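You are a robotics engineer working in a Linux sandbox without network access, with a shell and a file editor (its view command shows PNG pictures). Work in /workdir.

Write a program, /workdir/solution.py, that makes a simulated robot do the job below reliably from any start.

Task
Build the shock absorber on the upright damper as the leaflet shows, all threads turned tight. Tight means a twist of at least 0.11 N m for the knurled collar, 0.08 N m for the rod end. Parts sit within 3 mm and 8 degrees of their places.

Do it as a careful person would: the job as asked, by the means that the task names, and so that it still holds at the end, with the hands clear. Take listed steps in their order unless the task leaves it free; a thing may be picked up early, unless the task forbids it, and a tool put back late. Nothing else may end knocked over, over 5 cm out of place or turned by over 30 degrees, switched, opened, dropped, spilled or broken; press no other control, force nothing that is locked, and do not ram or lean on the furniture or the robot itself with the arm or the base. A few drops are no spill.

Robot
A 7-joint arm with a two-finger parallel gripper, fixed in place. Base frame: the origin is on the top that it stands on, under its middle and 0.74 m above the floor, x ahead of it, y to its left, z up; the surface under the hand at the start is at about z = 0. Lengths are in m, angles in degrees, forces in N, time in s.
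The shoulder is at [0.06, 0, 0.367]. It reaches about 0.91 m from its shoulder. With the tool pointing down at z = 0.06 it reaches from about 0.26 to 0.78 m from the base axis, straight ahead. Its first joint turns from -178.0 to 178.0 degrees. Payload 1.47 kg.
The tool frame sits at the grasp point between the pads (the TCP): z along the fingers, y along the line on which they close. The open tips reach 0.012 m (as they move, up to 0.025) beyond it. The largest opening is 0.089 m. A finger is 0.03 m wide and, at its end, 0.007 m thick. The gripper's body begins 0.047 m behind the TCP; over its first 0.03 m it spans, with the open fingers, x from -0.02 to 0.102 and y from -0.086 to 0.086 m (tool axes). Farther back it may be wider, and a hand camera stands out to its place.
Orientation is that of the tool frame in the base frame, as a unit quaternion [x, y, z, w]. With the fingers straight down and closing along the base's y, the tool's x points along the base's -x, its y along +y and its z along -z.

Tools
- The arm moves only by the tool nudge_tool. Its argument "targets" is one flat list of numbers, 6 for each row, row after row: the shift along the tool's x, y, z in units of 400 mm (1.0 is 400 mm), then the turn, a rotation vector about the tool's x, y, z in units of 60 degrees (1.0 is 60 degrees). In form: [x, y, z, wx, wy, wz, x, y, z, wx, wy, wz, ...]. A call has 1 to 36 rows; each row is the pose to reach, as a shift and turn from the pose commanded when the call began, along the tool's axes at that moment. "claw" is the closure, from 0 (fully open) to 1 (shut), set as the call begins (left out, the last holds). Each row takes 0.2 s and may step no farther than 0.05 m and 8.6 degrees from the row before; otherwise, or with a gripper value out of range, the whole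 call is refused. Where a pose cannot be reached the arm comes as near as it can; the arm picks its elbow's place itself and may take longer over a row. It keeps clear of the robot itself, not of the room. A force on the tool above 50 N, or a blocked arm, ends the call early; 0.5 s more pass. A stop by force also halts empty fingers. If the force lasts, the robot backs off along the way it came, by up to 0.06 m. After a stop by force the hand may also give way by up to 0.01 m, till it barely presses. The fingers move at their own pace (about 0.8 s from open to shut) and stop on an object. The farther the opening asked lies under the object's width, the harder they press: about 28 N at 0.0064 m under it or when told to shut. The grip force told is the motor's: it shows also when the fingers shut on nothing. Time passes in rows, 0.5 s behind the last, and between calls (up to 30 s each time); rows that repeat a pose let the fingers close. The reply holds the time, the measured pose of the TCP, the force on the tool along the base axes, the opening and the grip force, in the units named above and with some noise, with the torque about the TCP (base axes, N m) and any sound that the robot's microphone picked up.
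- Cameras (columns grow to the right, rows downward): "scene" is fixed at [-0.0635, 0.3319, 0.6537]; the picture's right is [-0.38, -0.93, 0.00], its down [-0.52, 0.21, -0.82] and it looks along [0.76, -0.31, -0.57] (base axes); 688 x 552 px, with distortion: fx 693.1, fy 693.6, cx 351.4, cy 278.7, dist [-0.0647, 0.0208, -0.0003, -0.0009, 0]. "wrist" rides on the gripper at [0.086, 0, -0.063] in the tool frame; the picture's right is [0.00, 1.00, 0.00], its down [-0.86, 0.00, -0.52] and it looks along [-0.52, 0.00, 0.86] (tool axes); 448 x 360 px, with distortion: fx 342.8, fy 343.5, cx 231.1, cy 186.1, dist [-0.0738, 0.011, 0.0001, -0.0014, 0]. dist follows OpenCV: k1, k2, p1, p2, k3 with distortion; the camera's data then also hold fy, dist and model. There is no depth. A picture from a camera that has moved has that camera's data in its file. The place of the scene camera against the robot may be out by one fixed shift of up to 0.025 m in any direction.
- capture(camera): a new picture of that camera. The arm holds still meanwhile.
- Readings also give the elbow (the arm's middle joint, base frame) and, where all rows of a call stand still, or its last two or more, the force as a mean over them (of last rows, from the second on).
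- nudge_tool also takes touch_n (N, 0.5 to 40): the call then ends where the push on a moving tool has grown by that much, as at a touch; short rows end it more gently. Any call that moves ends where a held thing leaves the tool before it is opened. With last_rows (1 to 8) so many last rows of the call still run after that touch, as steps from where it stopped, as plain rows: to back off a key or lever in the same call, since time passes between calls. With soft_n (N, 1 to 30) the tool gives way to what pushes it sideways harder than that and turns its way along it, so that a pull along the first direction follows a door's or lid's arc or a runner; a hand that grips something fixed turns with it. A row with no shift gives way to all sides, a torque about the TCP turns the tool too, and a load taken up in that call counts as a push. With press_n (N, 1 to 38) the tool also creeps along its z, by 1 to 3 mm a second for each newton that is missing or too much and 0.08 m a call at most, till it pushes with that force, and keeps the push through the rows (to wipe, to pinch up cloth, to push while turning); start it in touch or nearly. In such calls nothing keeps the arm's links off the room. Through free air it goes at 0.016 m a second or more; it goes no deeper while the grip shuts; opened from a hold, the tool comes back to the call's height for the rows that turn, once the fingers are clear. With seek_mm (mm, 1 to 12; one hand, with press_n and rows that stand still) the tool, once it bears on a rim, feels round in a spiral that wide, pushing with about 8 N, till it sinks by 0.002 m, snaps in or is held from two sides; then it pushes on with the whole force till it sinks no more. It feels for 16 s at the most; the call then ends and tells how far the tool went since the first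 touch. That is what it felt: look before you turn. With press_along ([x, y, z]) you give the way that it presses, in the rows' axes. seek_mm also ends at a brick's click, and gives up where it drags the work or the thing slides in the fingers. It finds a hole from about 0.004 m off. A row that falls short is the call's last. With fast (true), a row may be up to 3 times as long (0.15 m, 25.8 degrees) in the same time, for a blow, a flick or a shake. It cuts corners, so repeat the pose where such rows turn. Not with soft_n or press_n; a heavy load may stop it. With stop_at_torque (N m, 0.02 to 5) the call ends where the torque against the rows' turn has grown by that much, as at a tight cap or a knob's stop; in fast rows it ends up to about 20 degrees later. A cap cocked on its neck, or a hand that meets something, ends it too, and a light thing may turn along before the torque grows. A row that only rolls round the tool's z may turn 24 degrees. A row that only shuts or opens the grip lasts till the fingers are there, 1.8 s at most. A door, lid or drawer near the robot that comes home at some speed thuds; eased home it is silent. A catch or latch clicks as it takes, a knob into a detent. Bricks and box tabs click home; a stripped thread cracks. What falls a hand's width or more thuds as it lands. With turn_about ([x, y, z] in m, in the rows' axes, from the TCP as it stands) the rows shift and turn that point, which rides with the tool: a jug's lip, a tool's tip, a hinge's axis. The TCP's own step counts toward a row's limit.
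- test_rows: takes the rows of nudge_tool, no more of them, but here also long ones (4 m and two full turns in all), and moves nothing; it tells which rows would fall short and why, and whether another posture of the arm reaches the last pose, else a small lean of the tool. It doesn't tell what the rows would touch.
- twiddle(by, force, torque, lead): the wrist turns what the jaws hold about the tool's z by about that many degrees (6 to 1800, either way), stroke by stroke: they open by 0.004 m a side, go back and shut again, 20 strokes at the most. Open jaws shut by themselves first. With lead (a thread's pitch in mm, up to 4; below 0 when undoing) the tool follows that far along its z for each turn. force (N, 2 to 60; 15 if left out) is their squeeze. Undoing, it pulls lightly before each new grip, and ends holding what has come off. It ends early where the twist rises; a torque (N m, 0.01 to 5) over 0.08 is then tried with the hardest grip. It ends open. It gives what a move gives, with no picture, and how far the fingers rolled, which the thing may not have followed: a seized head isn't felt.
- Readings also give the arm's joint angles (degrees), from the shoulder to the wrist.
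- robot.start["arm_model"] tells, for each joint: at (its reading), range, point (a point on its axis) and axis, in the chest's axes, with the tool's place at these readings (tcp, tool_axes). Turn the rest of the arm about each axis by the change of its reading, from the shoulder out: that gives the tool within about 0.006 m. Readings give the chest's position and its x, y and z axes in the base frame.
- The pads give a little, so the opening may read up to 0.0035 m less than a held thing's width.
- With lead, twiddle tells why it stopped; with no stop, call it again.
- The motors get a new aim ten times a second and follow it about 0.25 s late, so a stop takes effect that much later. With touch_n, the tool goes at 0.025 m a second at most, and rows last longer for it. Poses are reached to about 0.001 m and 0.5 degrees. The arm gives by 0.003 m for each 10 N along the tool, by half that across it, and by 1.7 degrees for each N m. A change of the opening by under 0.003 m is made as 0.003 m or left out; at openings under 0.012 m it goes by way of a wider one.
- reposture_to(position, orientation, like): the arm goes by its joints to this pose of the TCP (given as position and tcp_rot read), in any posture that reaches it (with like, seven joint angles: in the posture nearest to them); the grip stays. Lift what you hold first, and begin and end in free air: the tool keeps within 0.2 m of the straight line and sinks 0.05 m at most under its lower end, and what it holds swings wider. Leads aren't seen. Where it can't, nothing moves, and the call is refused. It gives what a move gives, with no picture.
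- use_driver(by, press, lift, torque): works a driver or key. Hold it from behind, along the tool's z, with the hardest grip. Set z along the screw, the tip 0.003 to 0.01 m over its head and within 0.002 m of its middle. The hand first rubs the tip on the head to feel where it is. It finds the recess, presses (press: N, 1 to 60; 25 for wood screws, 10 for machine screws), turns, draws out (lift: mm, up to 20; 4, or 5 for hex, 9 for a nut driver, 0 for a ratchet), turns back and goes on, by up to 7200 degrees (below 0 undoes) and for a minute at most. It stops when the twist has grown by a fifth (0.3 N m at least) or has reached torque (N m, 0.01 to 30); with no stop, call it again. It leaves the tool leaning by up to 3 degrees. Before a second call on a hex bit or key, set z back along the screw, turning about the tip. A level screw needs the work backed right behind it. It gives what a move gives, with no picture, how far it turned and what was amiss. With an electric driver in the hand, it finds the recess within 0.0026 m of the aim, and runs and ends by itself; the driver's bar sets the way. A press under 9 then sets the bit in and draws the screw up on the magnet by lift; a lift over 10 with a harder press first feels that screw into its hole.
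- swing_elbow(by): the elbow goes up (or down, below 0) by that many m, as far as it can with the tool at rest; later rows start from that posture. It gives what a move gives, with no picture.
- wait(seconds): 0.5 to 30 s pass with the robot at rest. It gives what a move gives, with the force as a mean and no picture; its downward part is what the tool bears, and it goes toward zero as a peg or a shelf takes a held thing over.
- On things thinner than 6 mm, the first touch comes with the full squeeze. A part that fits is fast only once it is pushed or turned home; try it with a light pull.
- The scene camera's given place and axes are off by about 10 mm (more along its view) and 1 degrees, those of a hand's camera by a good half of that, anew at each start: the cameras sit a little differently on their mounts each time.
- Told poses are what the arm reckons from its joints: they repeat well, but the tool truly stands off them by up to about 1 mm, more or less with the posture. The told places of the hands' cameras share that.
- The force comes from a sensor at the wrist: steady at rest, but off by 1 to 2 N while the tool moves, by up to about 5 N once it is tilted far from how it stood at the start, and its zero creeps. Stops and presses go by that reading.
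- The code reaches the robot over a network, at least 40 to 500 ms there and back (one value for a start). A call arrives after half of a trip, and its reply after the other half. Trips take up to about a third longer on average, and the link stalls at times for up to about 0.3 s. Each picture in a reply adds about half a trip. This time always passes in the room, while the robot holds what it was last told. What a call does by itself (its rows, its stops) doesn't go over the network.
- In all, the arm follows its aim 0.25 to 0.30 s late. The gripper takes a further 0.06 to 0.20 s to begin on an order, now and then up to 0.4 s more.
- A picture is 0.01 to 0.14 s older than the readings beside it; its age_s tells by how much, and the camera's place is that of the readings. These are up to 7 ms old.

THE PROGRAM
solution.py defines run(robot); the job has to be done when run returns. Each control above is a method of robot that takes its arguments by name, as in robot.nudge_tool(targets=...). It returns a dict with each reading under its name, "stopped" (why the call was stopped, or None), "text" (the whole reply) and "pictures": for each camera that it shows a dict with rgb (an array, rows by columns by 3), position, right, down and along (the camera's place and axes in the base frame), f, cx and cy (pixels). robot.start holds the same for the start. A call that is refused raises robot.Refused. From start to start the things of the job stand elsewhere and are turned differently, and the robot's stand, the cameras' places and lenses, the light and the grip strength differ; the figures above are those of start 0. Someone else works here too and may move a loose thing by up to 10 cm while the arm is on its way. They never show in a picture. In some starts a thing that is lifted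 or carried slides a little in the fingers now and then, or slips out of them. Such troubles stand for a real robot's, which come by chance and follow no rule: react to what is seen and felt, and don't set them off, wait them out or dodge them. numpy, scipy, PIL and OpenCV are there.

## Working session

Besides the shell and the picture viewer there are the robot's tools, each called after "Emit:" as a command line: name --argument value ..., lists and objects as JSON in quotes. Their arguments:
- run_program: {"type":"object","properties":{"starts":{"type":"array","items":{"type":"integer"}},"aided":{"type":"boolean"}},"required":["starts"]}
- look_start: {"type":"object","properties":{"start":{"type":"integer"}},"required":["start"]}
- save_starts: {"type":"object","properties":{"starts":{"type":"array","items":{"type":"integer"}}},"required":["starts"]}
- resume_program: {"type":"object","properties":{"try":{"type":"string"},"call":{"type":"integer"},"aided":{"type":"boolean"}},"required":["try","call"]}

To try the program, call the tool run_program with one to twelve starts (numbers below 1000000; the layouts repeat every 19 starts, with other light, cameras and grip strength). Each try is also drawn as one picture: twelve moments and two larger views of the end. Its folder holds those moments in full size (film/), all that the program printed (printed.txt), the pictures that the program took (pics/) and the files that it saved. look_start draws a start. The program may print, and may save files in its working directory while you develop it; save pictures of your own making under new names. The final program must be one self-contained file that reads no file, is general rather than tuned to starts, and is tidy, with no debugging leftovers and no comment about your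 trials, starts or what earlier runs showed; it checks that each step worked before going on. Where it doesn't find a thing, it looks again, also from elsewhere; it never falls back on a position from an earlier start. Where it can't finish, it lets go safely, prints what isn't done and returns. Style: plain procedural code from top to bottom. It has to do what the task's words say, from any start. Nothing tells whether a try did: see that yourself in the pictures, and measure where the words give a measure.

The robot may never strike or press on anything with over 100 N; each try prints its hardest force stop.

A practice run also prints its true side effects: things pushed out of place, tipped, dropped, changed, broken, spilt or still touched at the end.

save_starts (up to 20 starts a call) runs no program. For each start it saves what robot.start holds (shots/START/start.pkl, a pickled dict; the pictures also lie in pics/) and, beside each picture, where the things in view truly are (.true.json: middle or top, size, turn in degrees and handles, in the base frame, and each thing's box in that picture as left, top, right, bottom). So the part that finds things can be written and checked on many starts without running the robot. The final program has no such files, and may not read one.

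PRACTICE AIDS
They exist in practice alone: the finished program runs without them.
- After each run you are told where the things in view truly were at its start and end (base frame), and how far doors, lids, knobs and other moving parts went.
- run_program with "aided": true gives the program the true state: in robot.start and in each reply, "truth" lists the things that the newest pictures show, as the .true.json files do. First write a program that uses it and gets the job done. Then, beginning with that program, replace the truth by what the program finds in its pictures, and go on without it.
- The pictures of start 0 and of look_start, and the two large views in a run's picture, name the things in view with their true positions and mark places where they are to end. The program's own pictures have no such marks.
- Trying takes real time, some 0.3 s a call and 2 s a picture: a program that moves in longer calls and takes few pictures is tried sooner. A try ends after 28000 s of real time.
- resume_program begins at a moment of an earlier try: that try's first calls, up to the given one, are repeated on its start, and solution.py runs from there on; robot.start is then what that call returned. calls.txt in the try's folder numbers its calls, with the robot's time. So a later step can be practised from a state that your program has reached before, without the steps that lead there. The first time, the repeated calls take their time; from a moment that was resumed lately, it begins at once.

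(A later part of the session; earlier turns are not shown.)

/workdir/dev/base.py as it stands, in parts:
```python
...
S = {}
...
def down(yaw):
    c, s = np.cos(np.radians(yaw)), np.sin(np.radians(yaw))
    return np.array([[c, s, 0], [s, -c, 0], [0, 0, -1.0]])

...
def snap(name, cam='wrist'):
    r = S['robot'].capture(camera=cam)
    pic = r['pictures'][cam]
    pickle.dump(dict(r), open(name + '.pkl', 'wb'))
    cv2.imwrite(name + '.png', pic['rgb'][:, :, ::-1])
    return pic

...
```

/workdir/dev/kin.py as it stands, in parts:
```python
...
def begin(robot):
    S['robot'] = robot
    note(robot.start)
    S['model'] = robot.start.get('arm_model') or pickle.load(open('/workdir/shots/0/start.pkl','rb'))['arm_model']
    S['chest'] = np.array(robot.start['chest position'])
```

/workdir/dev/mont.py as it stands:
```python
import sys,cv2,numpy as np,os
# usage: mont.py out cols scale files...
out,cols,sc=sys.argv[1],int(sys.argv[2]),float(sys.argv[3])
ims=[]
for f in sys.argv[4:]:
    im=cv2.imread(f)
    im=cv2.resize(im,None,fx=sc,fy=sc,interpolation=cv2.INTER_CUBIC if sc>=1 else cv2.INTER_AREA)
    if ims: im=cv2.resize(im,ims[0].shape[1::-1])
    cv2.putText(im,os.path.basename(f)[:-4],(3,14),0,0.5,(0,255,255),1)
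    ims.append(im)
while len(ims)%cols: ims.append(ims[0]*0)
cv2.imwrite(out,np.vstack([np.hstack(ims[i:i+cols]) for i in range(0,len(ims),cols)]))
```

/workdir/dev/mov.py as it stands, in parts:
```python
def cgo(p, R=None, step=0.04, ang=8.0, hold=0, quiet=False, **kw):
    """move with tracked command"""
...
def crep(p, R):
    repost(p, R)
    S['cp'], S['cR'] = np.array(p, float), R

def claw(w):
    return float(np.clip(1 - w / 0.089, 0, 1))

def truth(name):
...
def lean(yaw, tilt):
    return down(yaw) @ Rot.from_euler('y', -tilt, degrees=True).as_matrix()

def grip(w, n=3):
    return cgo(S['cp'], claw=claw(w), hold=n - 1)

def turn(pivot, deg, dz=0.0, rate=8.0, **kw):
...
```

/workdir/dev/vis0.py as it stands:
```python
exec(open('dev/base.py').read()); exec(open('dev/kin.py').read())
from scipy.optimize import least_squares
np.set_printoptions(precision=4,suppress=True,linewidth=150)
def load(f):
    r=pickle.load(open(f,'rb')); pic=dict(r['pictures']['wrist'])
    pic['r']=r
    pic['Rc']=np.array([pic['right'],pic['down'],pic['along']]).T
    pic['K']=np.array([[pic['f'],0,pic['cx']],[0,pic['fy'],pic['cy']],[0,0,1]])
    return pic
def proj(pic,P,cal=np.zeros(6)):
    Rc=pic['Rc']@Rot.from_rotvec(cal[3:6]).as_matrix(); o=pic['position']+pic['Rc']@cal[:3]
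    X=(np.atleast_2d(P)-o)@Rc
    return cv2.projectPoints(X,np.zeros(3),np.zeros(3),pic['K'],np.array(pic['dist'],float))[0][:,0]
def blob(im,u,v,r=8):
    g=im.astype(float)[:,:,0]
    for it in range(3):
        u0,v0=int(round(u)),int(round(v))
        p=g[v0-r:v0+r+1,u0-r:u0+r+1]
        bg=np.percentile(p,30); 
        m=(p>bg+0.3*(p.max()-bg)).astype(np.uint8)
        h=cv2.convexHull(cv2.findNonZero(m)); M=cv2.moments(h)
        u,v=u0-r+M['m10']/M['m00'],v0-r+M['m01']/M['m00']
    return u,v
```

```bash
cd /workdir; R=runs/010_start0; grep -E '^(go|turn|   truth)' $R/printed.txt | head -17 | tail -12| cut -c1-150; python3 dev/mont.py w/a.png 4 1 $R/{v_collar,short_spring1,short_spring2,spring_divider2,bump_stop0,long_spring1,long_spring2,spring_cup1,spring_cup2,side,short_spring0,spring_divider1}.png
```

```text
go [ 0.599 -0.086  0.036] err [ 0.3  0.8 -0.2] [-0.16 -0.   -0.49] F [-0.3, 0.3, -0.2] T [-0.05, -0.06, 0.01] w 0.026 26.0 None t 240.3
   truth short spring [0.565, -0.019, 0.149] 87.0 0 [0.138, 0.16]
go [ 0.5652 -0.0195  0.089 ] err [-0.3  0.5 -0.9] [-0.24  0.08 -0.49] F [-0.6, 0.2, -0.3] T [-0.03, -0.1, 0.01] w 0.026 26.3 None t 248.7
   truth short spring [0.565, -0.02, 0.064] 87.0 0 [0.053, 0.075]
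go [ 0.5652 -0.0195  0.089 ] err [-0.1  0.5 -0.5] [-0.24  0.08 -0.49] F [-0.5, 0.3, -0.2] T [-0.04, -0.07, 0.0] w 0.0381 0.1 None t 250.2
   truth short spring [0.565, -0.019, 0.052] 86.0 0 [0.041, 0.063]
go [0.512  0.079  0.0265] err [ 1.6  1.3 -0.3] [-0.16 -0.   -0.49] F [-0.4, 0.4, 0.8] T [-0.03, -0.1, 0.01] w 0.0311 23.0 None t 257.4
   truth spring divider [0.566, -0.019, 0.143] -142.0 0 [0.138, 0.147]
go [ 0.5652 -0.0195  0.089 ] err [0.4 0.9 7.3] [-0.24  0.08 -0.49] F [-0.9, 0.2, -0.3] T [-0.07, -0.09, 0.0] w 0.0311 23.6 stopped in row 19: the forc
   truth spring divider [0.565, -0.02, 0.075] -142.0 0 [0.07, 0.079]
go [ 0.5656 -0.0186  0.0963] err [-0.1  0.  -0.1] [0. 0. 0.] F [-0.6, 0.4, -0.3] T [-0.06, -0.09, 0.0] w 0.0437 0.1 None t 267.1
   truth spring divider [0.565, -0.02, 0.065] -140.0 0 [0.06, 0.069]
```

View /workdir/w/a.png

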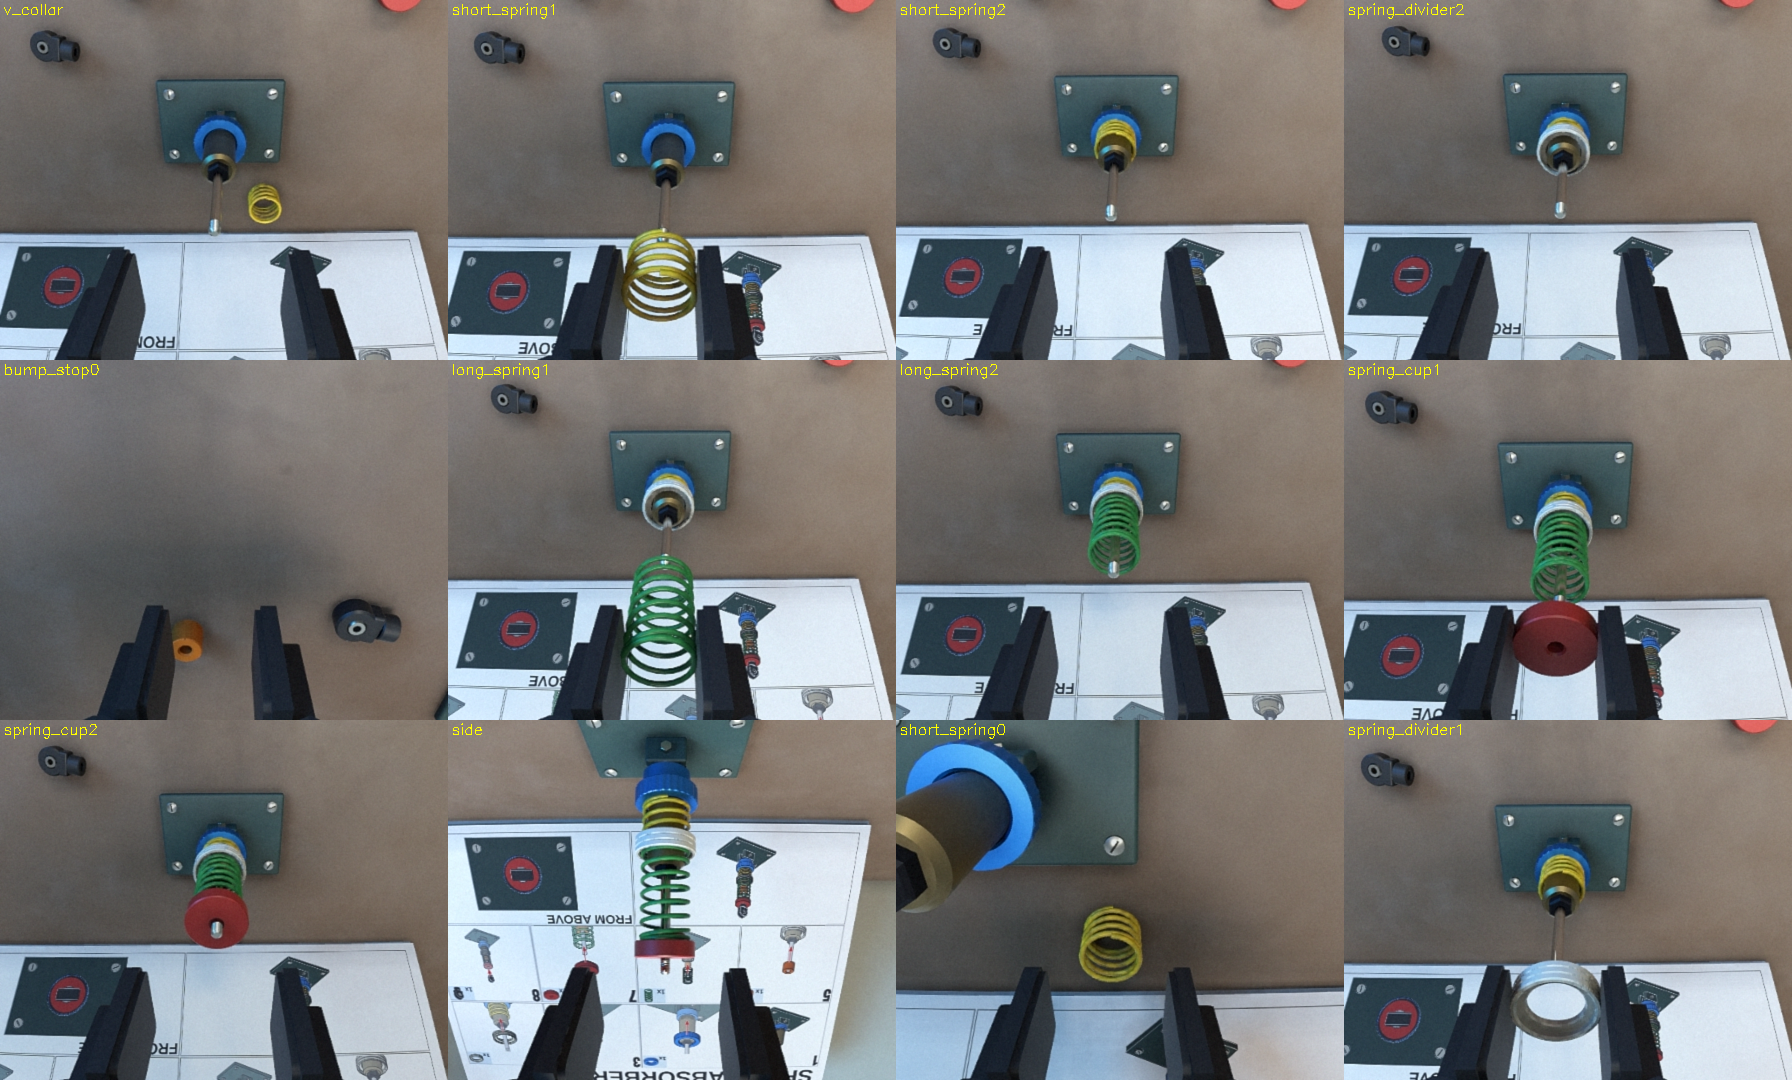

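```bash
cd /workdir; cat > dev/e8.py <<'EOF'
def run(robot):
    begin(robot)
    c = robot.start['pictures']['scene']
    p = c['position'] + c['along'] * 0.55 + c['down'] * 0.07
    print(p)
    yaw = np.degrees(np.arctan2(c['along'][1], c['along'][0]))
    for k, (dy, w) in enumerate([(90, 0.04), (0, 0.04), (0, 0.089)]):
        R = down(yaw + dy)
        tilt = Rot.from_rotvec(c['right'] * -np.arcsin(-c['along'][2])).as_matrix()
        crep(p, tilt @ R)
        grip(w)
        snap('hand%d' % k, 'scene')
        pickle.dump((S['p'], S['R']), open('pose%d.pkl' % k, 'wb'))
EOF
cat dev/base.py dev/kin.py dev/mov.py dev/e8.py > solution.py; python3 -c "
import pickle
for i in (1,17,9,7,12):
    c=pickle.load(open(f'shots/{i}/start.pkl','rb'))['pictures']['scene']; print(i,c['position']+c['along']*0.55+c['down']*0.07, c['along'])"
```

```text
1 [0.449383 0.693419 0.25117 ] [-0.4746 -0.6839 -0.5541]
17 [0.395186 0.56899  0.261029] [-0.0294 -0.8163 -0.5769]
9 [0.320868 0.714595 0.320073] [-0.0317 -0.8104 -0.585 ]
7 [0.404609 0.661743 0.360858] [-0.1667 -0.5069 -0.8458]
12 [ 0.19475  -0.618101  0.329377] [-0.2849  0.5713 -0.7697]
```

Emit:
run_program --starts '[17]' --aided true

```text
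start 17: the program ran to its end; ended at 16 s after 9 calls; force stops 0; side effects: none; picture: runs/011_start17/film.png
truly, at the start (base frame, m): short spring middle [0.431, 0.414, 0.011], turned 75.0 degrees; spring divider middle [0.356, 0.241, 0.005], turned -135.0 degrees; bump stop middle [0.599, 0.316, 0.007], turned -125.0 degrees; long spring middle [0.349, 0.415, 0.024], turned -153.0 degrees; spring cup middle [0.503, 0.487, 0.006], turned 42.0 degrees; knurled collar middle [0.272, 0.226, 0.005], turned -53.0 degrees; rod end middle [0.563, 0.423, 0.006], turned 130.0 degrees; leaflet middle [0.429, 0.107, 0.133], turned -130.0 degrees
truly, at the end (base frame, m): short spring middle [0.431, 0.414, 0.011], turned 75.0 degrees; spring divider middle [0.356, 0.241, 0.005], turned -135.0 degrees; bump stop middle [0.599, 0.316, 0.007], turned -125.0 degrees; long spring middle [0.349, 0.415, 0.024], turned -153.0 degrees; spring cup middle [0.503, 0.487, 0.006], turned 42.0 degrees; knurled collar middle [0.272, 0.226, 0.005], turned -53.0 degrees; rod end middle [0.563, 0.423, 0.006], turned 130.0 degrees
[0.395186 0.56899  0.261029]
repost [ 57.  25.   0. 106.  45.  25.  22.] -> [0.3952, 0.5689, 0.2611] [57.2, 25.0, 0.2, 105.7, 44.6, 24.8, 22.4] None 4.0
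go [0.3952 0.569  0.261 ] err [-0.2  0.  -0.2] [-0.07 -0.03 -0.11] F [0.2, -0.3, -0.2] T [0.04, 0.03, 0.01] w 0.0404 0.1 None t 6.1
repost [ 57.  25.   0. 106.  45.  25. 112.] -> [0.3952, 0.5687, 0.2609] [57.1, 24.9, 0.3, 105.8, 44.2, 24.6, 112.8] None 9.6
go [0.3952 0.569  0.261 ] err [ 0.  -0.2  0.2] [-0.16 -0.03  0.01] F [-0.5, 0.1, -0.2] T [-0.01, -0.07, -0.05] w 0.0404 0.0 None t 11.0
repost [ 57.  25.   0. 106.  45.  25. 112.] -> [0.3952, 0.5687, 0.2612] [57.1, 24.9, 0.3, 105.8, 44.2, 24.6, 112.7] None 12.7
go [0.3952 0.569  0.261 ] err [ 0.  -0.3  0.1] [-0.16 -0.03  0.01] F [-0.4, 0.0, 0.0] T [-0.01, -0.06, -0.03] w 0.0888 0.0 None t 14.8
```

```bash
cd /workdir; cat > dev/t.py <<'EOF'
exec(open('dev/vis0.py').read())
import glob
R=sorted(glob.glob('runs/*_start17'))[-1]+'/'
ims=[]
for k,ax in ((0,0),(1,1)):
    pic=dict(pickle.load(open(R+f'hand{k}.pkl','rb'))['pictures']['scene'])
    p,Rt=pickle.load(open(R+f'pose{k}.pkl','rb'))
    pic['Rc']=np.array([pic['right'],pic['down'],pic['along']]).T
    pic['K']=np.array([[pic['f'],0,pic['cx']],[0,pic['fy'],pic['cy']],[0,0,1]])
    a,z=np.meshgrid(np.arange(-120,120,.33),np.arange(-260,50,.33))
    P=np.zeros(a.shape+(3,)); P[...,ax]=a/1000; P[...,2]=z/1000
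    uv=proj(pic,P.reshape(-1,3)@Rt.T+p).reshape(a.shape+(2,)).astype(np.float32)
    im=cv2.remap(pic['rgb'][:,:,::-1],uv[...,0],uv[...,1],cv2.INTER_CUBIC)
    im=(255*(im/255)**0.6).astype(np.uint8)
    for v in range(-120,120,20):
        x=int((v+120)/.33); cv2.line(im,(x,0),(x,2000),(0,0,255),1); cv2.putText(im,str(v),(x+2,12),0,.4,(0,255,255),1)
    for v in range(-260,50,20):
        y=int((v+260)/.33); cv2.line(im,(0,y),(2000,y),(0,0,255),1); cv2.putText(im,str(v),(2,y-2),0,.4,(0,255,255),1)
    ims.append(im)
cv2.imwrite('w/a.png',np.hstack(ims))
EOF
python3 dev/t.py
```

```text
(no output)
```

View /workdir/w/a.png

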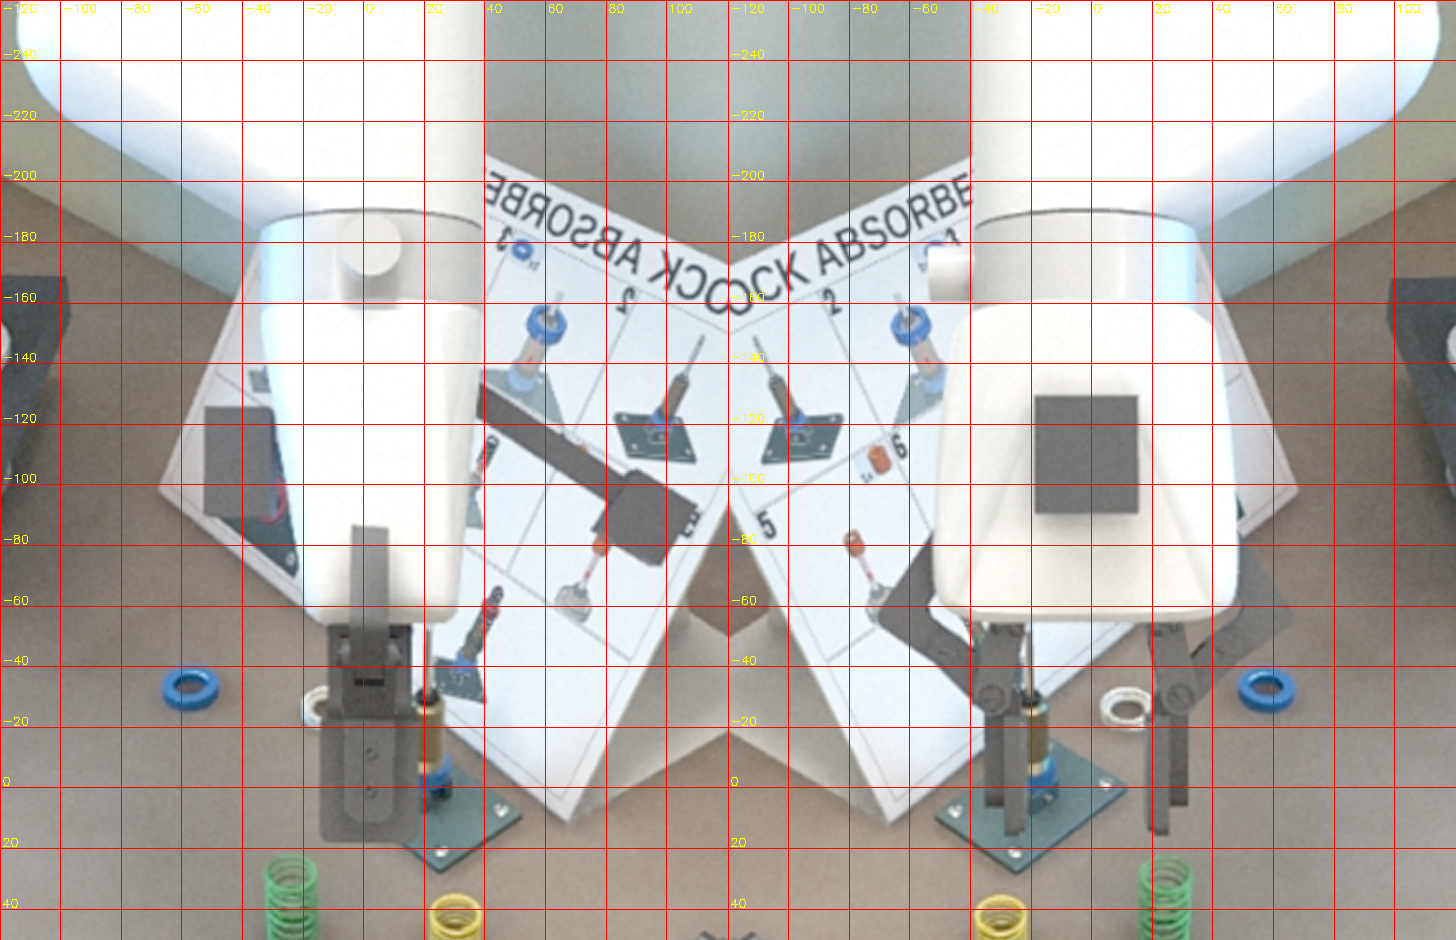

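```bash
cd /workdir; cat > dev/t.py <<'EOF'
exec(open('dev/vis0.py').read())
ims=[]
for i,z,x0,y0,n,res in [(2,0.1,-0.25,-0.3,600,1),(4,0.1,-0.25,-0.3,600,1),(12,0.1,-0.25,-0.3,600,1),(2,0.0,-0.2,-0.6,600,2),(4,0.0,-0.3,-0.8,600,2),(10,0.0,-0.2,-0.6,600,2)]:
    pic=dict(pickle.load(open(f'shots/{i}/start.pkl','rb'))['pictures']['scene'])
    pic['Rc']=np.array([pic['right'],pic['down'],pic['along']]).T
    pic['K']=np.array([[pic['f'],0,pic['cx']],[0,pic['fy'],pic['cy']],[0,0,1]])
    x,y=np.meshgrid(x0+np.arange(n)*res/1000,y0+np.arange(n)[::-1]*res/1000)
    P=np.stack([x,y,x*0+z],-1)
    uv=proj(pic,P.reshape(-1,3)).reshape(x.shape+(2,)).astype(np.float32)
    im=cv2.remap(pic['rgb'][:,:,::-1],uv[...,0],uv[...,1],cv2.INTER_CUBIC)
    im=(255*(im/255)**0.7).astype(np.uint8)
    for v in np.arange(-1,1.1,.1):
        a=int((v-x0)*1000/res); cv2.line(im,(a,0),(a,2000),(0,0,255),1); cv2.putText(im,'%.1f'%v,(a+2,12),0,.4,(0,255,255),1)
        a=n-int((v-y0)*1000/res); cv2.line(im,(0,a),(2000,a),(0,0,255),1); cv2.putText(im,'%.1f'%v,(2,a-2),0,.4,(0,255,255),1)
    ims.append(im)
cv2.imwrite('w/a.png',cv2.resize(np.vstack([np.hstack(ims[:3]),np.hstack(ims[3:])]),None,fx=.8,fy=.8,interpolation=cv2.INTER_AREA))
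EOF
python3 dev/t.py
```

```text
(no output)
```

View /workdir/w/a.png

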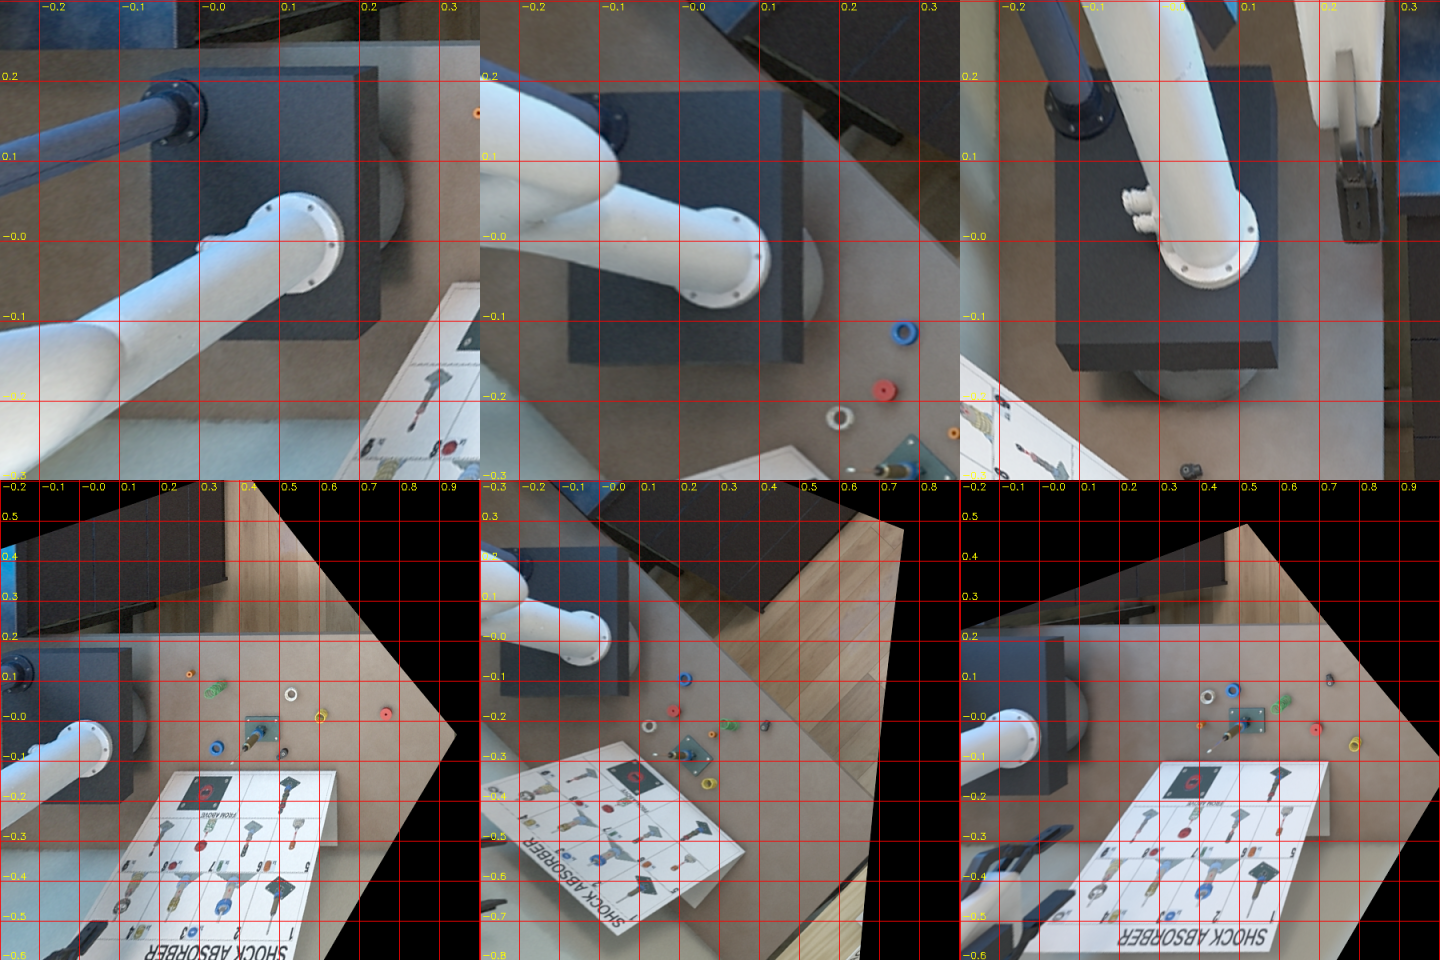

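```bash
cd /workdir; tail -1 runs/010_start0/calls.txt; cat > dev/e9.py <<'EOF'
D = np.array([0.5652, -0.0195, 0])
def vec(a):
    return np.array([np.cos(np.radians(a)), np.sin(np.radians(a)), 0])
def run(robot):
    begin(robot)
    S['cp'], S['cR'] = S['p'].copy(), S['R'].copy()
    cgo(S['cp'] + [0, 0.05, 0.05])
    cgo([0.5, 0.1, 0.2], down(90))
    c = np.array([0.456, 0.036, 0]) - vec(-13) * 0.002
    crep(c + [0, 0, 0.2], down(-13))
    cgo(c + [0, 0, 0.12], claw=claw(0.035))
    crep(c + [0, 0, 0.12], down(-13))
EOF
cat > dev/e9.py <<'EOF'
D = np.array([0.5652, -0.0195, 0])
def vec(a):
    return np.array([np.cos(np.radians(a)), np.sin(np.radians(a)), 0])
def run(robot):
    begin(robot)
    S['cp'], S['cR'] = S['p'].copy(), S['R'].copy()
    cgo(S['cp'] + [0, 0.05, 0.05])
    cgo([0.5, 0.1, 0.2], down(90))
    c = np.array([0.456, 0.036, 0]) - vec(-13) * 0.002
    crep(c + [0, 0, 0.2], down(167))
    cgo(c + [0, 0, 0.05], claw=claw(0.035))
    snap('r0')
    cgo(c + [0, 0, 0.0265], step=0.01)
    grip(0.008)
    snap('r1')
    W = np.array([0.44, 0.13, 0])
    cgo(c + [0, 0, 0.04])
    cgo(W + [0, 0, 0.04], down(90))
    cgo(W + [0, 0, 0.024], step=0.002, touch_n=2)
    grip(0.035)
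    cgo(W + [0, 0, 0.06])
    snap('r2')
    t = truth('rod end')
    c = np.array(t['centre']) * [1, 1, 0]
    sh = t['yaw'] + 90
    cgo(W + [0, 0, 0.12])
    R = lean(sh, -52)
    C1 = np.array([-0.015, 0, 0.025])
    p = c - vec(sh) * 0.0075 + [0, 0, 0.0012] - R @ C1
    crep(p + [0, 0, 0.1], R)
    cgo(p + [0, 0, 0.03])
    snap('r3'); snap('s3', 'scene')
    cgo(p, step=0.004, touch_n=3)
    grip(0.008)
    snap('r4')
    truth('rod end')
    Q = Rot.from_rotvec(R[:, 1] * -90, degrees=True).as_matrix()
    base = c + vec(sh) * 0.015 + [0, 0, 0.006]
    p2 = c + Q @ (S['cp'] - base)
    print(Q @ R, p2)
    cgo(S['cp'] + [0, 0, 0.04])
    cgo(p2 + [0, 0, 0.04], Q @ R)
    truth('rod end')
    cgo(p2 + [0, 0, 0.006])
    cgo(p2 + [0, 0, -0.003], step=0.001, touch_n=2)
    truth('rod end')
    snap('r5'); snap('s5', 'scene')
    grip(0.035)
    truth('rod end')
    cgo(S['cp'] + [0, 0, 0.04])
    truth('rod end')
    snap('r6')
    cgo(c + [0, 0, 0.08], down(sh))
    snap('r7')
EOF
cat dev/base.py dev/kin.py dev/mov.py dev/e9.py > solution.py; python3 -c "
exec(open('solution.py').read()); R=lean(-90,-52); print(R); print(Rot.from_rotvec(R[:, 1] * -90, degrees=True).as_matrix()@R)"
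```

```text
281 323.3 s capture
[[ 3.76983928e-17 -1.00000000e+00  4.82517424e-17]
 [-6.15661475e-01 -6.12323400e-17 -7.88010754e-01]
 [ 7.88010754e-01  0.00000000e+00 -6.15661475e-01]]
[[ 4.82517424e-17 -1.00000000e+00 -3.76983928e-17]
 [-7.88010754e-01 -6.12323400e-17  6.15661475e-01]
 [-6.15661475e-01  0.00000000e+00 -7.88010754e-01]]
```

Emit:
resume_program --try "runs/010_start0" --call 281 --aided true

```text
start 0: the program ran to its end; ended at 366 s after 39 calls; force stops 0; side effects: none; picture: runs/012_start0/film.png
truly, at the start (base frame, m): short spring middle [0.599, -0.086, 0.011], turned 87.0 degrees; spring divider middle [0.512, 0.079, 0.005], turned -142.0 degrees; bump stop middle [0.387, 0.057, 0.007], turned 68.0 degrees; long spring middle [0.672, 0.147, 0.024], turned 160.0 degrees; spring cup middle [0.676, 0.072, 0.006], turned 105.0 degrees; knurled collar middle [0.582, 0.12, 0.005], turned -11.0 degrees; rod end middle [0.456, 0.036, 0.006], turned -103.0 degrees; leaflet middle [0.531, -0.219, 0.133], turned -180.0 degrees
truly, at the end (base frame, m): short spring middle [0.565, -0.019, 0.052], turned 86.0 degrees; bump stop middle [0.355, -0.011, 0.007], turned 65.0 degrees; long spring middle [0.565, -0.02, 0.09], turned 160.0 degrees; knurled collar middle [0.565, -0.02, 0.037], turned -19.0 degrees; rod end middle [0.44, 0.125, 0.015], turned -179.0 degrees; leaflet middle [0.531, -0.219, 0.133], turned -180.0 degrees
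] T [-0.06, -0.02, 0.01] w 0.0347 0.2 None t 341.5
go [0.44 0.13 0.06] err [-1.  -1.4 -0.4] [ 0.08 -0.08  0.  ] F [-0.3, 0.6, -0.7] T [-0.09, -0.04, -0.01] w 0.0347 0.1 None t 342.3
   truth rod end [0.44, 0.128, 0.006] -179.0 94 [-0.002, 0.014]
go [0.44 0.13 0.12] err [-1.1 -1.2 -0.5] [ 0.08 -0.08  0.08] F [-0.3, 0.4, -0.3] T [-0.06, -0.03, 0.01] w 0.0347 0.1 None t 343.4
repost [ 41.  34.  -0. 114. -39.  76. 155.] -> [0.44, 0.146, 0.1283] [41.8, 33.7, -1.2, 113.9, -38.2, 75.3, 154.4] None 348.7
go [0.4397 0.146  0.0584] err [ 0.2  0.1 -0.6] [-0.11 -0.01 -0.09] F [-0.3, -0.3, -0.5] T [-0.03, -0.03, 0.07] w 0.0347 0.1 None t 349.7
go [0.4397 0.146  0.0284] err [ 0.5 -0.4 -0.3] [-0.01 -0.05  0.01] F [-0.2, -0.7, -0.4] T [0.02, -0.02, 0.04] w 0.0347 0.0 None t 352.1
go [0.4397 0.146  0.0284] err [ 0.4 -0.5 -0.3] [-0.01  0.1  -0.06] F [-0.2, -0.7, -0.5] T [0.01, -0.02, 0.04] w 0.0188 27.5 None t 353.8
   truth rod end [0.441, 0.128, 0.006] -179.0 94 [-0.001, 0.014]
[[ 1.37526839e-02 -9.99847695e-01 -1.07447743e-02]
 [-7.87890736e-01 -1.74524064e-02  6.15567707e-01]
 [-6.15661475e-01  9.53123768e-19 -7.88010754e-01]] [0.44039114 0.10559172 0.03296535]
go [0.4397 0.146  0.0684] err [ 0.  -0.5 -0.3] [-0.01  0.1  -0.06] F [-0.2, -0.5, -0.4] T [0.0, -0.03, 0.05] w 0.0188 28.2 None t 355.1
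go [0.4404 0.1056 0.073 ] err [ 0.7 -0.1 -0.4] [ 0.15 -0.16 -0.03] F [-0.5, 0.4, -0.1] T [-0.03, -0.06, -0.03] w 0.0188 28.1 None t 358.1
   truth rod end [0.44, 0.127, 0.055] -179.0 4 [0.04, 0.07]
go [0.4404 0.1056 0.039 ] err [ 0.3 -0.8 -0.2] [ 0.13 -0.04  0.1 ] F [-0.1, 0.7, -0.2] T [-0.04, -0.02, -0.01] w 0.0188 27.9 None t 359.0
go [0.4404 0.1056 0.03  ] err [ 0.3 -1.1  2.5] [ 0.13 -0.04  0.1 ] F [-0.5, 0.3, 1.0] T [-0.03, -0.08, -0.05] w 0.0188 27.9 stopped in row 8: the force on the tool changed by as much as was asked; the commanded pose now lies on the row's line, as far along as the tool got t 361.2
   truth rod end [0.44, 0.126, 0.015] -179.0 4 [0.0, 0.03]
go [0.4407 0.1045 0.0325] err [ 0.1  0.9 -0.1] [-0.08 -0.08 -0.03] F [-0.5, 0.7, -0.2] T [-0.06, -0.06, -0.05] w 0.0344 0.1 None t 363.1
   truth rod end [0.44, 0.125, 0.015] -179.0 0 [0.0, 0.03]
go [0.4407 0.1045 0.0725] err [-0.4  0.2 -0. ] [-0.18 -0.13 -0.13] F [-0.5, 0.6, -0.2] T [-0.03, -0.06, -0.04] w 0.0344 0.1 None t 363.9
   truth rod end [0.44, 0.125, 0.015] -179.0 0 [0.0, 0.03]
go [0.44  0.128 0.08 ] err [0.8 0.7 0.2] [-0.16 -0.   -0.03] F [-0.5, 0.4, -0.4] T [-0.06, -0.08, 0.01] w 0.0344 0.1 None t 366.0
```

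```bash
cd /workdir; R=runs/012_start0; grep -E '^(go|turn|   truth|repost)' $R/printed.txt | head -20| cut -c1-170; python3 dev/mont.py w/a.png 4 1 $R/{r0,r1,r3,r4,r5,r6,r7,s5}.png
```

```text
go [0.5648 0.0952 0.203 ] err [ 1.2 -0.9 -0.8] [0. 0. 0.] F [-0.1, -0.5, -0.6] T [-0.02, 0.0, 0.02] w 0.0423 0.1 None t 325.1
go [0.5 0.1 0.2] err [ 0.3 -0.8 -1. ] [-0.32  0.32  0.32] F [0.1, 0.6, -0.7] T [-0.08, 0.03, 0.01] w 0.0423 0.0 None t 327.1
repost [   5.   -2.    0.  143.   -0.   40. -162.] -> [0.4546, 0.0362, 0.1997] [-7.4, -1.9, 12.6, 142.4, 1.0, 39.5, -162.4] None 329.6
go [0.4541 0.0364 0.05  ] err [ 0.2 -0.5  0. ] [ 0.14  0.21 -0.1 ] F [-0.4, 0.1, -0.5] T [-0.02, -0.06, 0.01] w 0.0353 0.1 None t 331.0
go [0.4541 0.0364 0.0265] err [ 0.3 -0.4 -0.2] [ 0.24  0.09 -0.21] F [-0.5, 0.4, -0.6] T [-0.05, -0.07, 0.0] w 0.0353 0.1 None t 332.4
go [0.4541 0.0364 0.0265] err [ 0.3 -0.4 -0.2] [ 0.24  0.09 -0.21] F [-0.4, 0.4, -0.7] T [-0.05, -0.05, 0.01] w 0.0193 25.1 None t 334.0
go [0.4541 0.0364 0.04  ] err [ 0.1 -0.2 -0.3] [ 0.24  0.09 -0.1 ] F [0.0, 0.4, -0.6] T [-0.06, -0.01, 0.01] w 0.0193 25.1 None t 334.9
go [0.44 0.13 0.04] err [ 0.5 -0.6 -0.3] [-0.16  0.    0.08] F [-0.1, 0.6, -0.9] T [-0.08, -0.02, 0.0] w 0.0193 25.0 None t 337.5
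go [0.44  0.13  0.024] err [0.6 0.3 2.2] [-0.16  0.    0.08] F [-0.4, 0.5, 0.2] T [-0.06, -0.02, 0.0] w 0.0188 25.1 stopped in row 8: the force on the tool changed by as 
go [0.4406 0.1303 0.0262] err [-0.3 -1.1 -0.3] [0. 0. 0.] F [-0.2, 0.4, -0.4] T [-0.06, -0.02, 0.01] w 0.0347 0.2 None t 341.5
go [0.44 0.13 0.06] err [-1.  -1.4 -0.4] [ 0.08 -0.08  0.  ] F [-0.3, 0.6, -0.7] T [-0.09, -0.04, -0.01] w 0.0347 0.1 None t 342.3
   truth rod end [0.44, 0.128, 0.006] -179.0 94 [-0.002, 0.014]
go [0.44 0.13 0.12] err [-1.1 -1.2 -0.5] [ 0.08 -0.08  0.08] F [-0.3, 0.4, -0.3] T [-0.06, -0.03, 0.01] w 0.0347 0.1 None t 343.4
repost [ 41.  34.  -0. 114. -39.  76. 155.] -> [0.44, 0.146, 0.1283] [41.8, 33.7, -1.2, 113.9, -38.2, 75.3, 154.4] None 348.7
go [0.4397 0.146  0.0584] err [ 0.2  0.1 -0.6] [-0.11 -0.01 -0.09] F [-0.3, -0.3, -0.5] T [-0.03, -0.03, 0.07] w 0.0347 0.1 None t 349.7
go [0.4397 0.146  0.0284] err [ 0.5 -0.4 -0.3] [-0.01 -0.05  0.01] F [-0.2, -0.7, -0.4] T [0.02, -0.02, 0.04] w 0.0347 0.0 None t 352.1
go [0.4397 0.146  0.0284] err [ 0.4 -0.5 -0.3] [-0.01  0.1  -0.06] F [-0.2, -0.7, -0.5] T [0.01, -0.02, 0.04] w 0.0188 27.5 None t 353.8
   truth rod end [0.441, 0.128, 0.006] -179.0 94 [-0.001, 0.014]
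go [0.4397 0.146  0.0684] err [ 0.  -0.5 -0.3] [-0.01  0.1  -0.06] F [-0.2, -0.5, -0.4] T [0.0, -0.03, 0.05] w 0.0188 28.2 None t 355.1
go [0.4404 0.1056 0.073 ] err [ 0.7 -0.1 -0.4] [ 0.15 -0.16 -0.03] F [-0.5, 0.4, -0.1] T [-0.03, -0.06, -0.03] w 0.0188 28.1 None t 358.1
```

View /workdir/w/a.png

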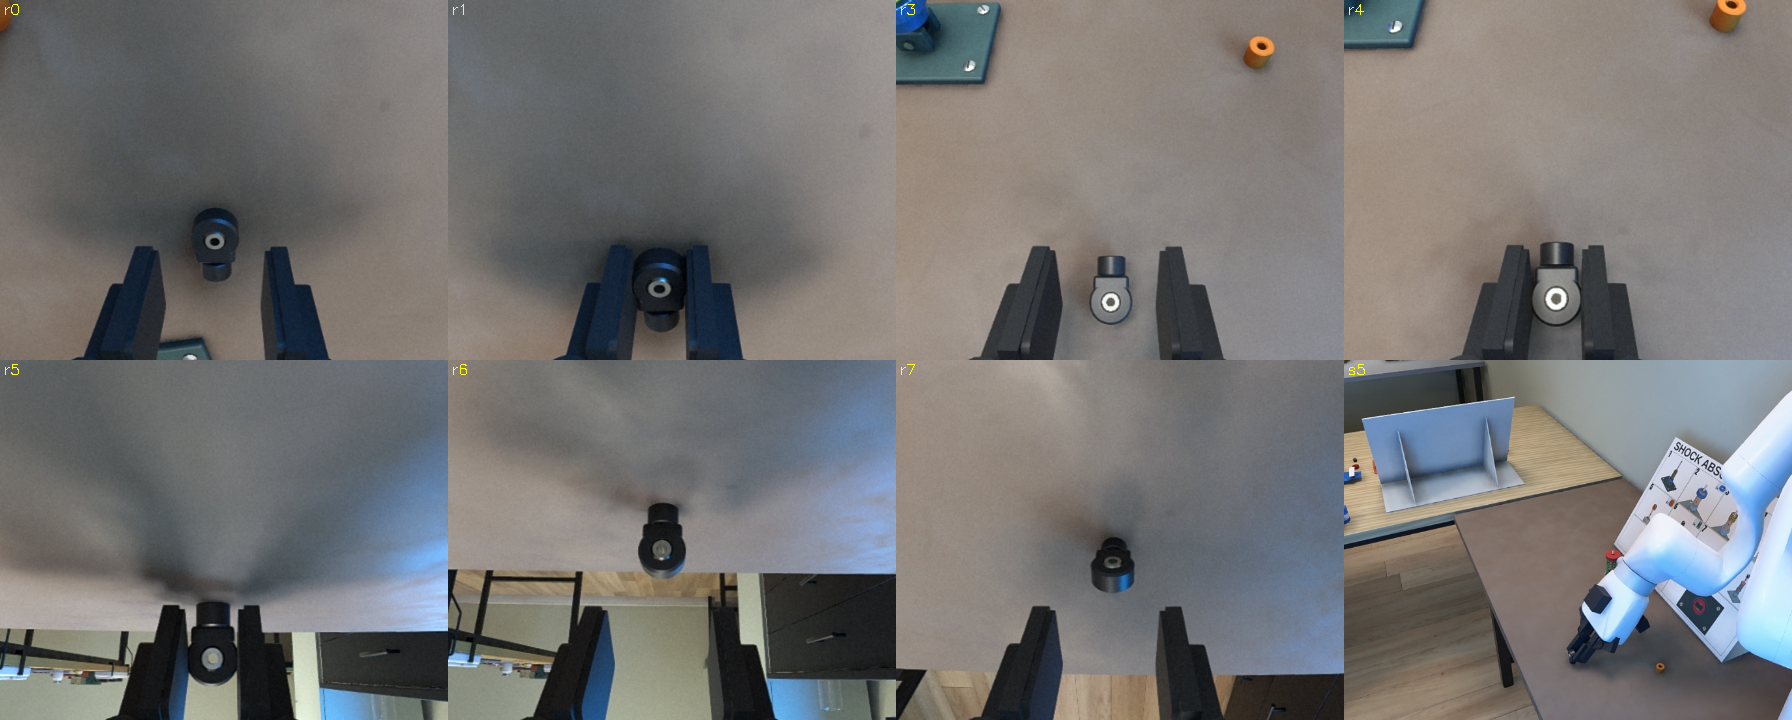

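```bash
cd /workdir; tail -1 runs/012_start0/calls.txt; cat > dev/e10.py <<'EOF'
D = np.array([0.5652, -0.0195, 0])
def run(robot):
    begin(robot)
    S['cp'], S['cR'] = S['p'].copy(), S['R'].copy()
    c = np.array([0.44, 0.1255, 0])
    crep(c + [0, 0, 0.1], down(91))
    cgo(c + [0, 0, 0.06])
    cgo(c + [0, 0, 0.039], step=0.01)
    grip(0.008)
    snap('t0')
    cgo(c + [0, 0, 0.19])
    cgo(D + [0, 0, 0.19], down(120))
    cgo(D + [0, 0, 0.177])
    snap('t1')
    truth('rod end')
    cgo(D + [0, 0, 0.160], step=0.001, touch_n=2)
    snap('t2')
    truth('rod end')
    for k in range(3):
        for j in range(6):
            turn(D, -30, rate=10, press_n=3, stop_at_torque=0.08)
            S['cp'][2] = S['p'][2]
        truth('rod end')
        grip(0.035)
        truth('rod end')
        snap('t3%d' % k)
        turn(D, 180, rate=20)
        grip(0.008)
EOF
cat dev/base.py dev/kin.py dev/mov.py dev/e10.py > solution.py
```

```text
320 366.0 s capture
```

Emit:
resume_program --try "runs/012_start0" --call 320 --aided true

```text
start 0: the program ran to its end; ended at 423 s after 49 calls; force stops 0; side effects: shock end is still touched; picture: runs/013_start0/film.png
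truly, at the start (base frame, m): short spring middle [0.599, -0.086, 0.011], turned 87.0 degrees; spring divider middle [0.512, 0.079, 0.005], turned -142.0 degrees; bump stop middle [0.387, 0.057, 0.007], turned 68.0 degrees; long spring middle [0.672, 0.147, 0.024], turned 160.0 degrees; spring cup middle [0.676, 0.072, 0.006], turned 105.0 degrees; knurled collar middle [0.582, 0.12, 0.005], turned -11.0 degrees; rod end middle [0.456, 0.036, 0.006], turned -103.0 degrees; leaflet middle [0.531, -0.219, 0.133], turned -180.0 degrees
truly, at the end (base frame, m): short spring middle [0.565, -0.019, 0.052], turned 86.0 degrees; spring divider middle [0.565, -0.02, 0.065], turned -140.0 degrees; bump stop middle [0.355, -0.011, 0.007], turned 65.0 degrees; long spring middle [0.565, -0.02, 0.09], turned 160.0 degrees; spring cup middle [0.565, -0.02, 0.116], turned 104.0 degrees; knurled collar middle [0.565, -0.02, 0.037], turned -19.0 degrees; rod end middle [0.565, -0.02, 0.141], turned 29.0 degrees; leaflet middle [0.531, -0.219, 0.133], turned -180.0 degrees
0] T [-0.09, 0.03, 0.0] tz 0.001 w 0.0188 None t 397.2 None
turn -30 yaw 59.7 err [-0.2  0.3  0. ] z 0.1646 F [-2.4, 0.0, 3.3] T [-0.11, -0.07, 0.01] tz 0.010 w 0.0188 None t 398.4 None
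turn -30 yaw 30.1 err [-0.1  0.4 -0.1] z 0.1645 F [-1.4, 0.2, 2.1] T [-0.1, -0.06, 0.01] tz 0.010 w 0.0188 None t 399.7 None
turn -30 yaw -0.2 err [ 0.1  0.5 -0.1] z 0.1644 F [-3.6, 0.4, 4.9] T [-0.03, -0.05, 0.02] tz 0.021 w 0.0188 None t 400.9 None
turn -30 yaw -30.3 err [ 0.   0.4 -0.1] z 0.1643 F [0.7, -0.5, 3.4] T [-0.09, -0.08, 0.02] tz 0.020 w 0.0188 None t 402.1 None
turn -30 yaw -60.0 err [ 0.1  0.3 -0.1] z 0.1642 F [1.8, -0.5, 1.3] T [-0.12, -0.1, 0.03] tz 0.030 w 0.0188 None t 403.4 None
   truth rod end [0.565, -0.02, 0.142] -151.0 0 [0.127, 0.157]
go [ 0.565  -0.0196  0.1642] err [-0.1  0.2 -1.5] [ 0.27  0.24 -0.1 ] F [-0.5, 0.5, -0.5] T [-0.08, -0.07, 0.01] w 0.0344 0.0 None t 404.9
   truth rod end [0.565, -0.02, 0.142] -151.0 0 [0.127, 0.157]
turn 180 yaw 119.9 err [-0.9  1.2 -1.3] z 0.1629 F [-0.5, 0.4, -0.5] T [-0.06, -0.09, 0.01] tz 0.010 w 0.0344 None t 407.6 None
go [ 0.5654 -0.0194  0.1642] err [-0.4  0.2 -1.4] [-0.06 -0.1  -0.2 ] F [-0.9, 0.3, -0.3] T [-0.06, -0.1, 0.0] w 0.0188 27.9 None t 409.2
turn -30 yaw 89.8 err [-0.2  0.3 -1.5] z 0.1627 F [-3.0, 0.9, 3.9] T [-0.06, -0.05, 0.02] tz 0.021 w 0.0188 None t 410.4 None
turn -30 yaw 60.0 err [-0.2  0.3 -0.1] z 0.1626 F [2.1, 1.6, 0.7] T [-0.08, -0.08, 0.02] tz 0.020 w 0.0188 None t 411.6 None
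turn -30 yaw 30.0 err [ 0.2  0.3 -0.1] z 0.1625 F [-1.8, 1.2, 3.9] T [-0.05, -0.14, 0.02] tz 0.021 w 0.0188 None t 412.8 None
turn -30 yaw -0.3 err [ 0.2  0.3 -0.1] z 0.1624 F [1.2, 0.6, 3.2] T [-0.06, -0.11, 0.01] tz 0.010 w 0.0188 None t 413.9 None
turn -30 yaw -30.1 err [ 0.3  0.1 -0.1] z 0.1623 F [2.3, 0.6, 1.2] T [-0.05, -0.09, 0.02] tz 0.020 w 0.0188 None t 415.1 None
turn -30 yaw -60.0 err [ 0.7 -0.1 -0.1] z 0.1622 F [-2.3, -0.2, 4.6] T [-0.06, -0.11, 0.02] tz 0.019 w 0.0188 None t 416.3 None
   truth rod end [0.565, -0.02, 0.141] 29.0 0 [0.127, 0.156]
go [ 0.565  -0.0196  0.1622] err [ 0.7 -0.1  0. ] [0.02 0.26 0.  ] F [-0.6, 0.8, -0.4] T [-0.11, -0.1, 0.01] w 0.0353 0.2 None t 418.2
   truth rod end [0.565, -0.02, 0.141] 29.0 0 [0.127, 0.156]
turn 180 yaw 120.2 err [ 0.  -0.8 -1.1] z 0.1611 F [-0.6, 0.7, -0.5] T [-0.09, -0.07, 0.01] tz 0.010 w 0.0353 None t 420.8 None
go [ 0.5654 -0.0194  0.1622] err [-0.4  0.6 -1.4] [ 0.16  0.04 -0.1 ] F [-0.3, 0.7, -0.6] T [-0.1, -0.06, 0.0] w 0.0188 24.4 None t 422.6
```

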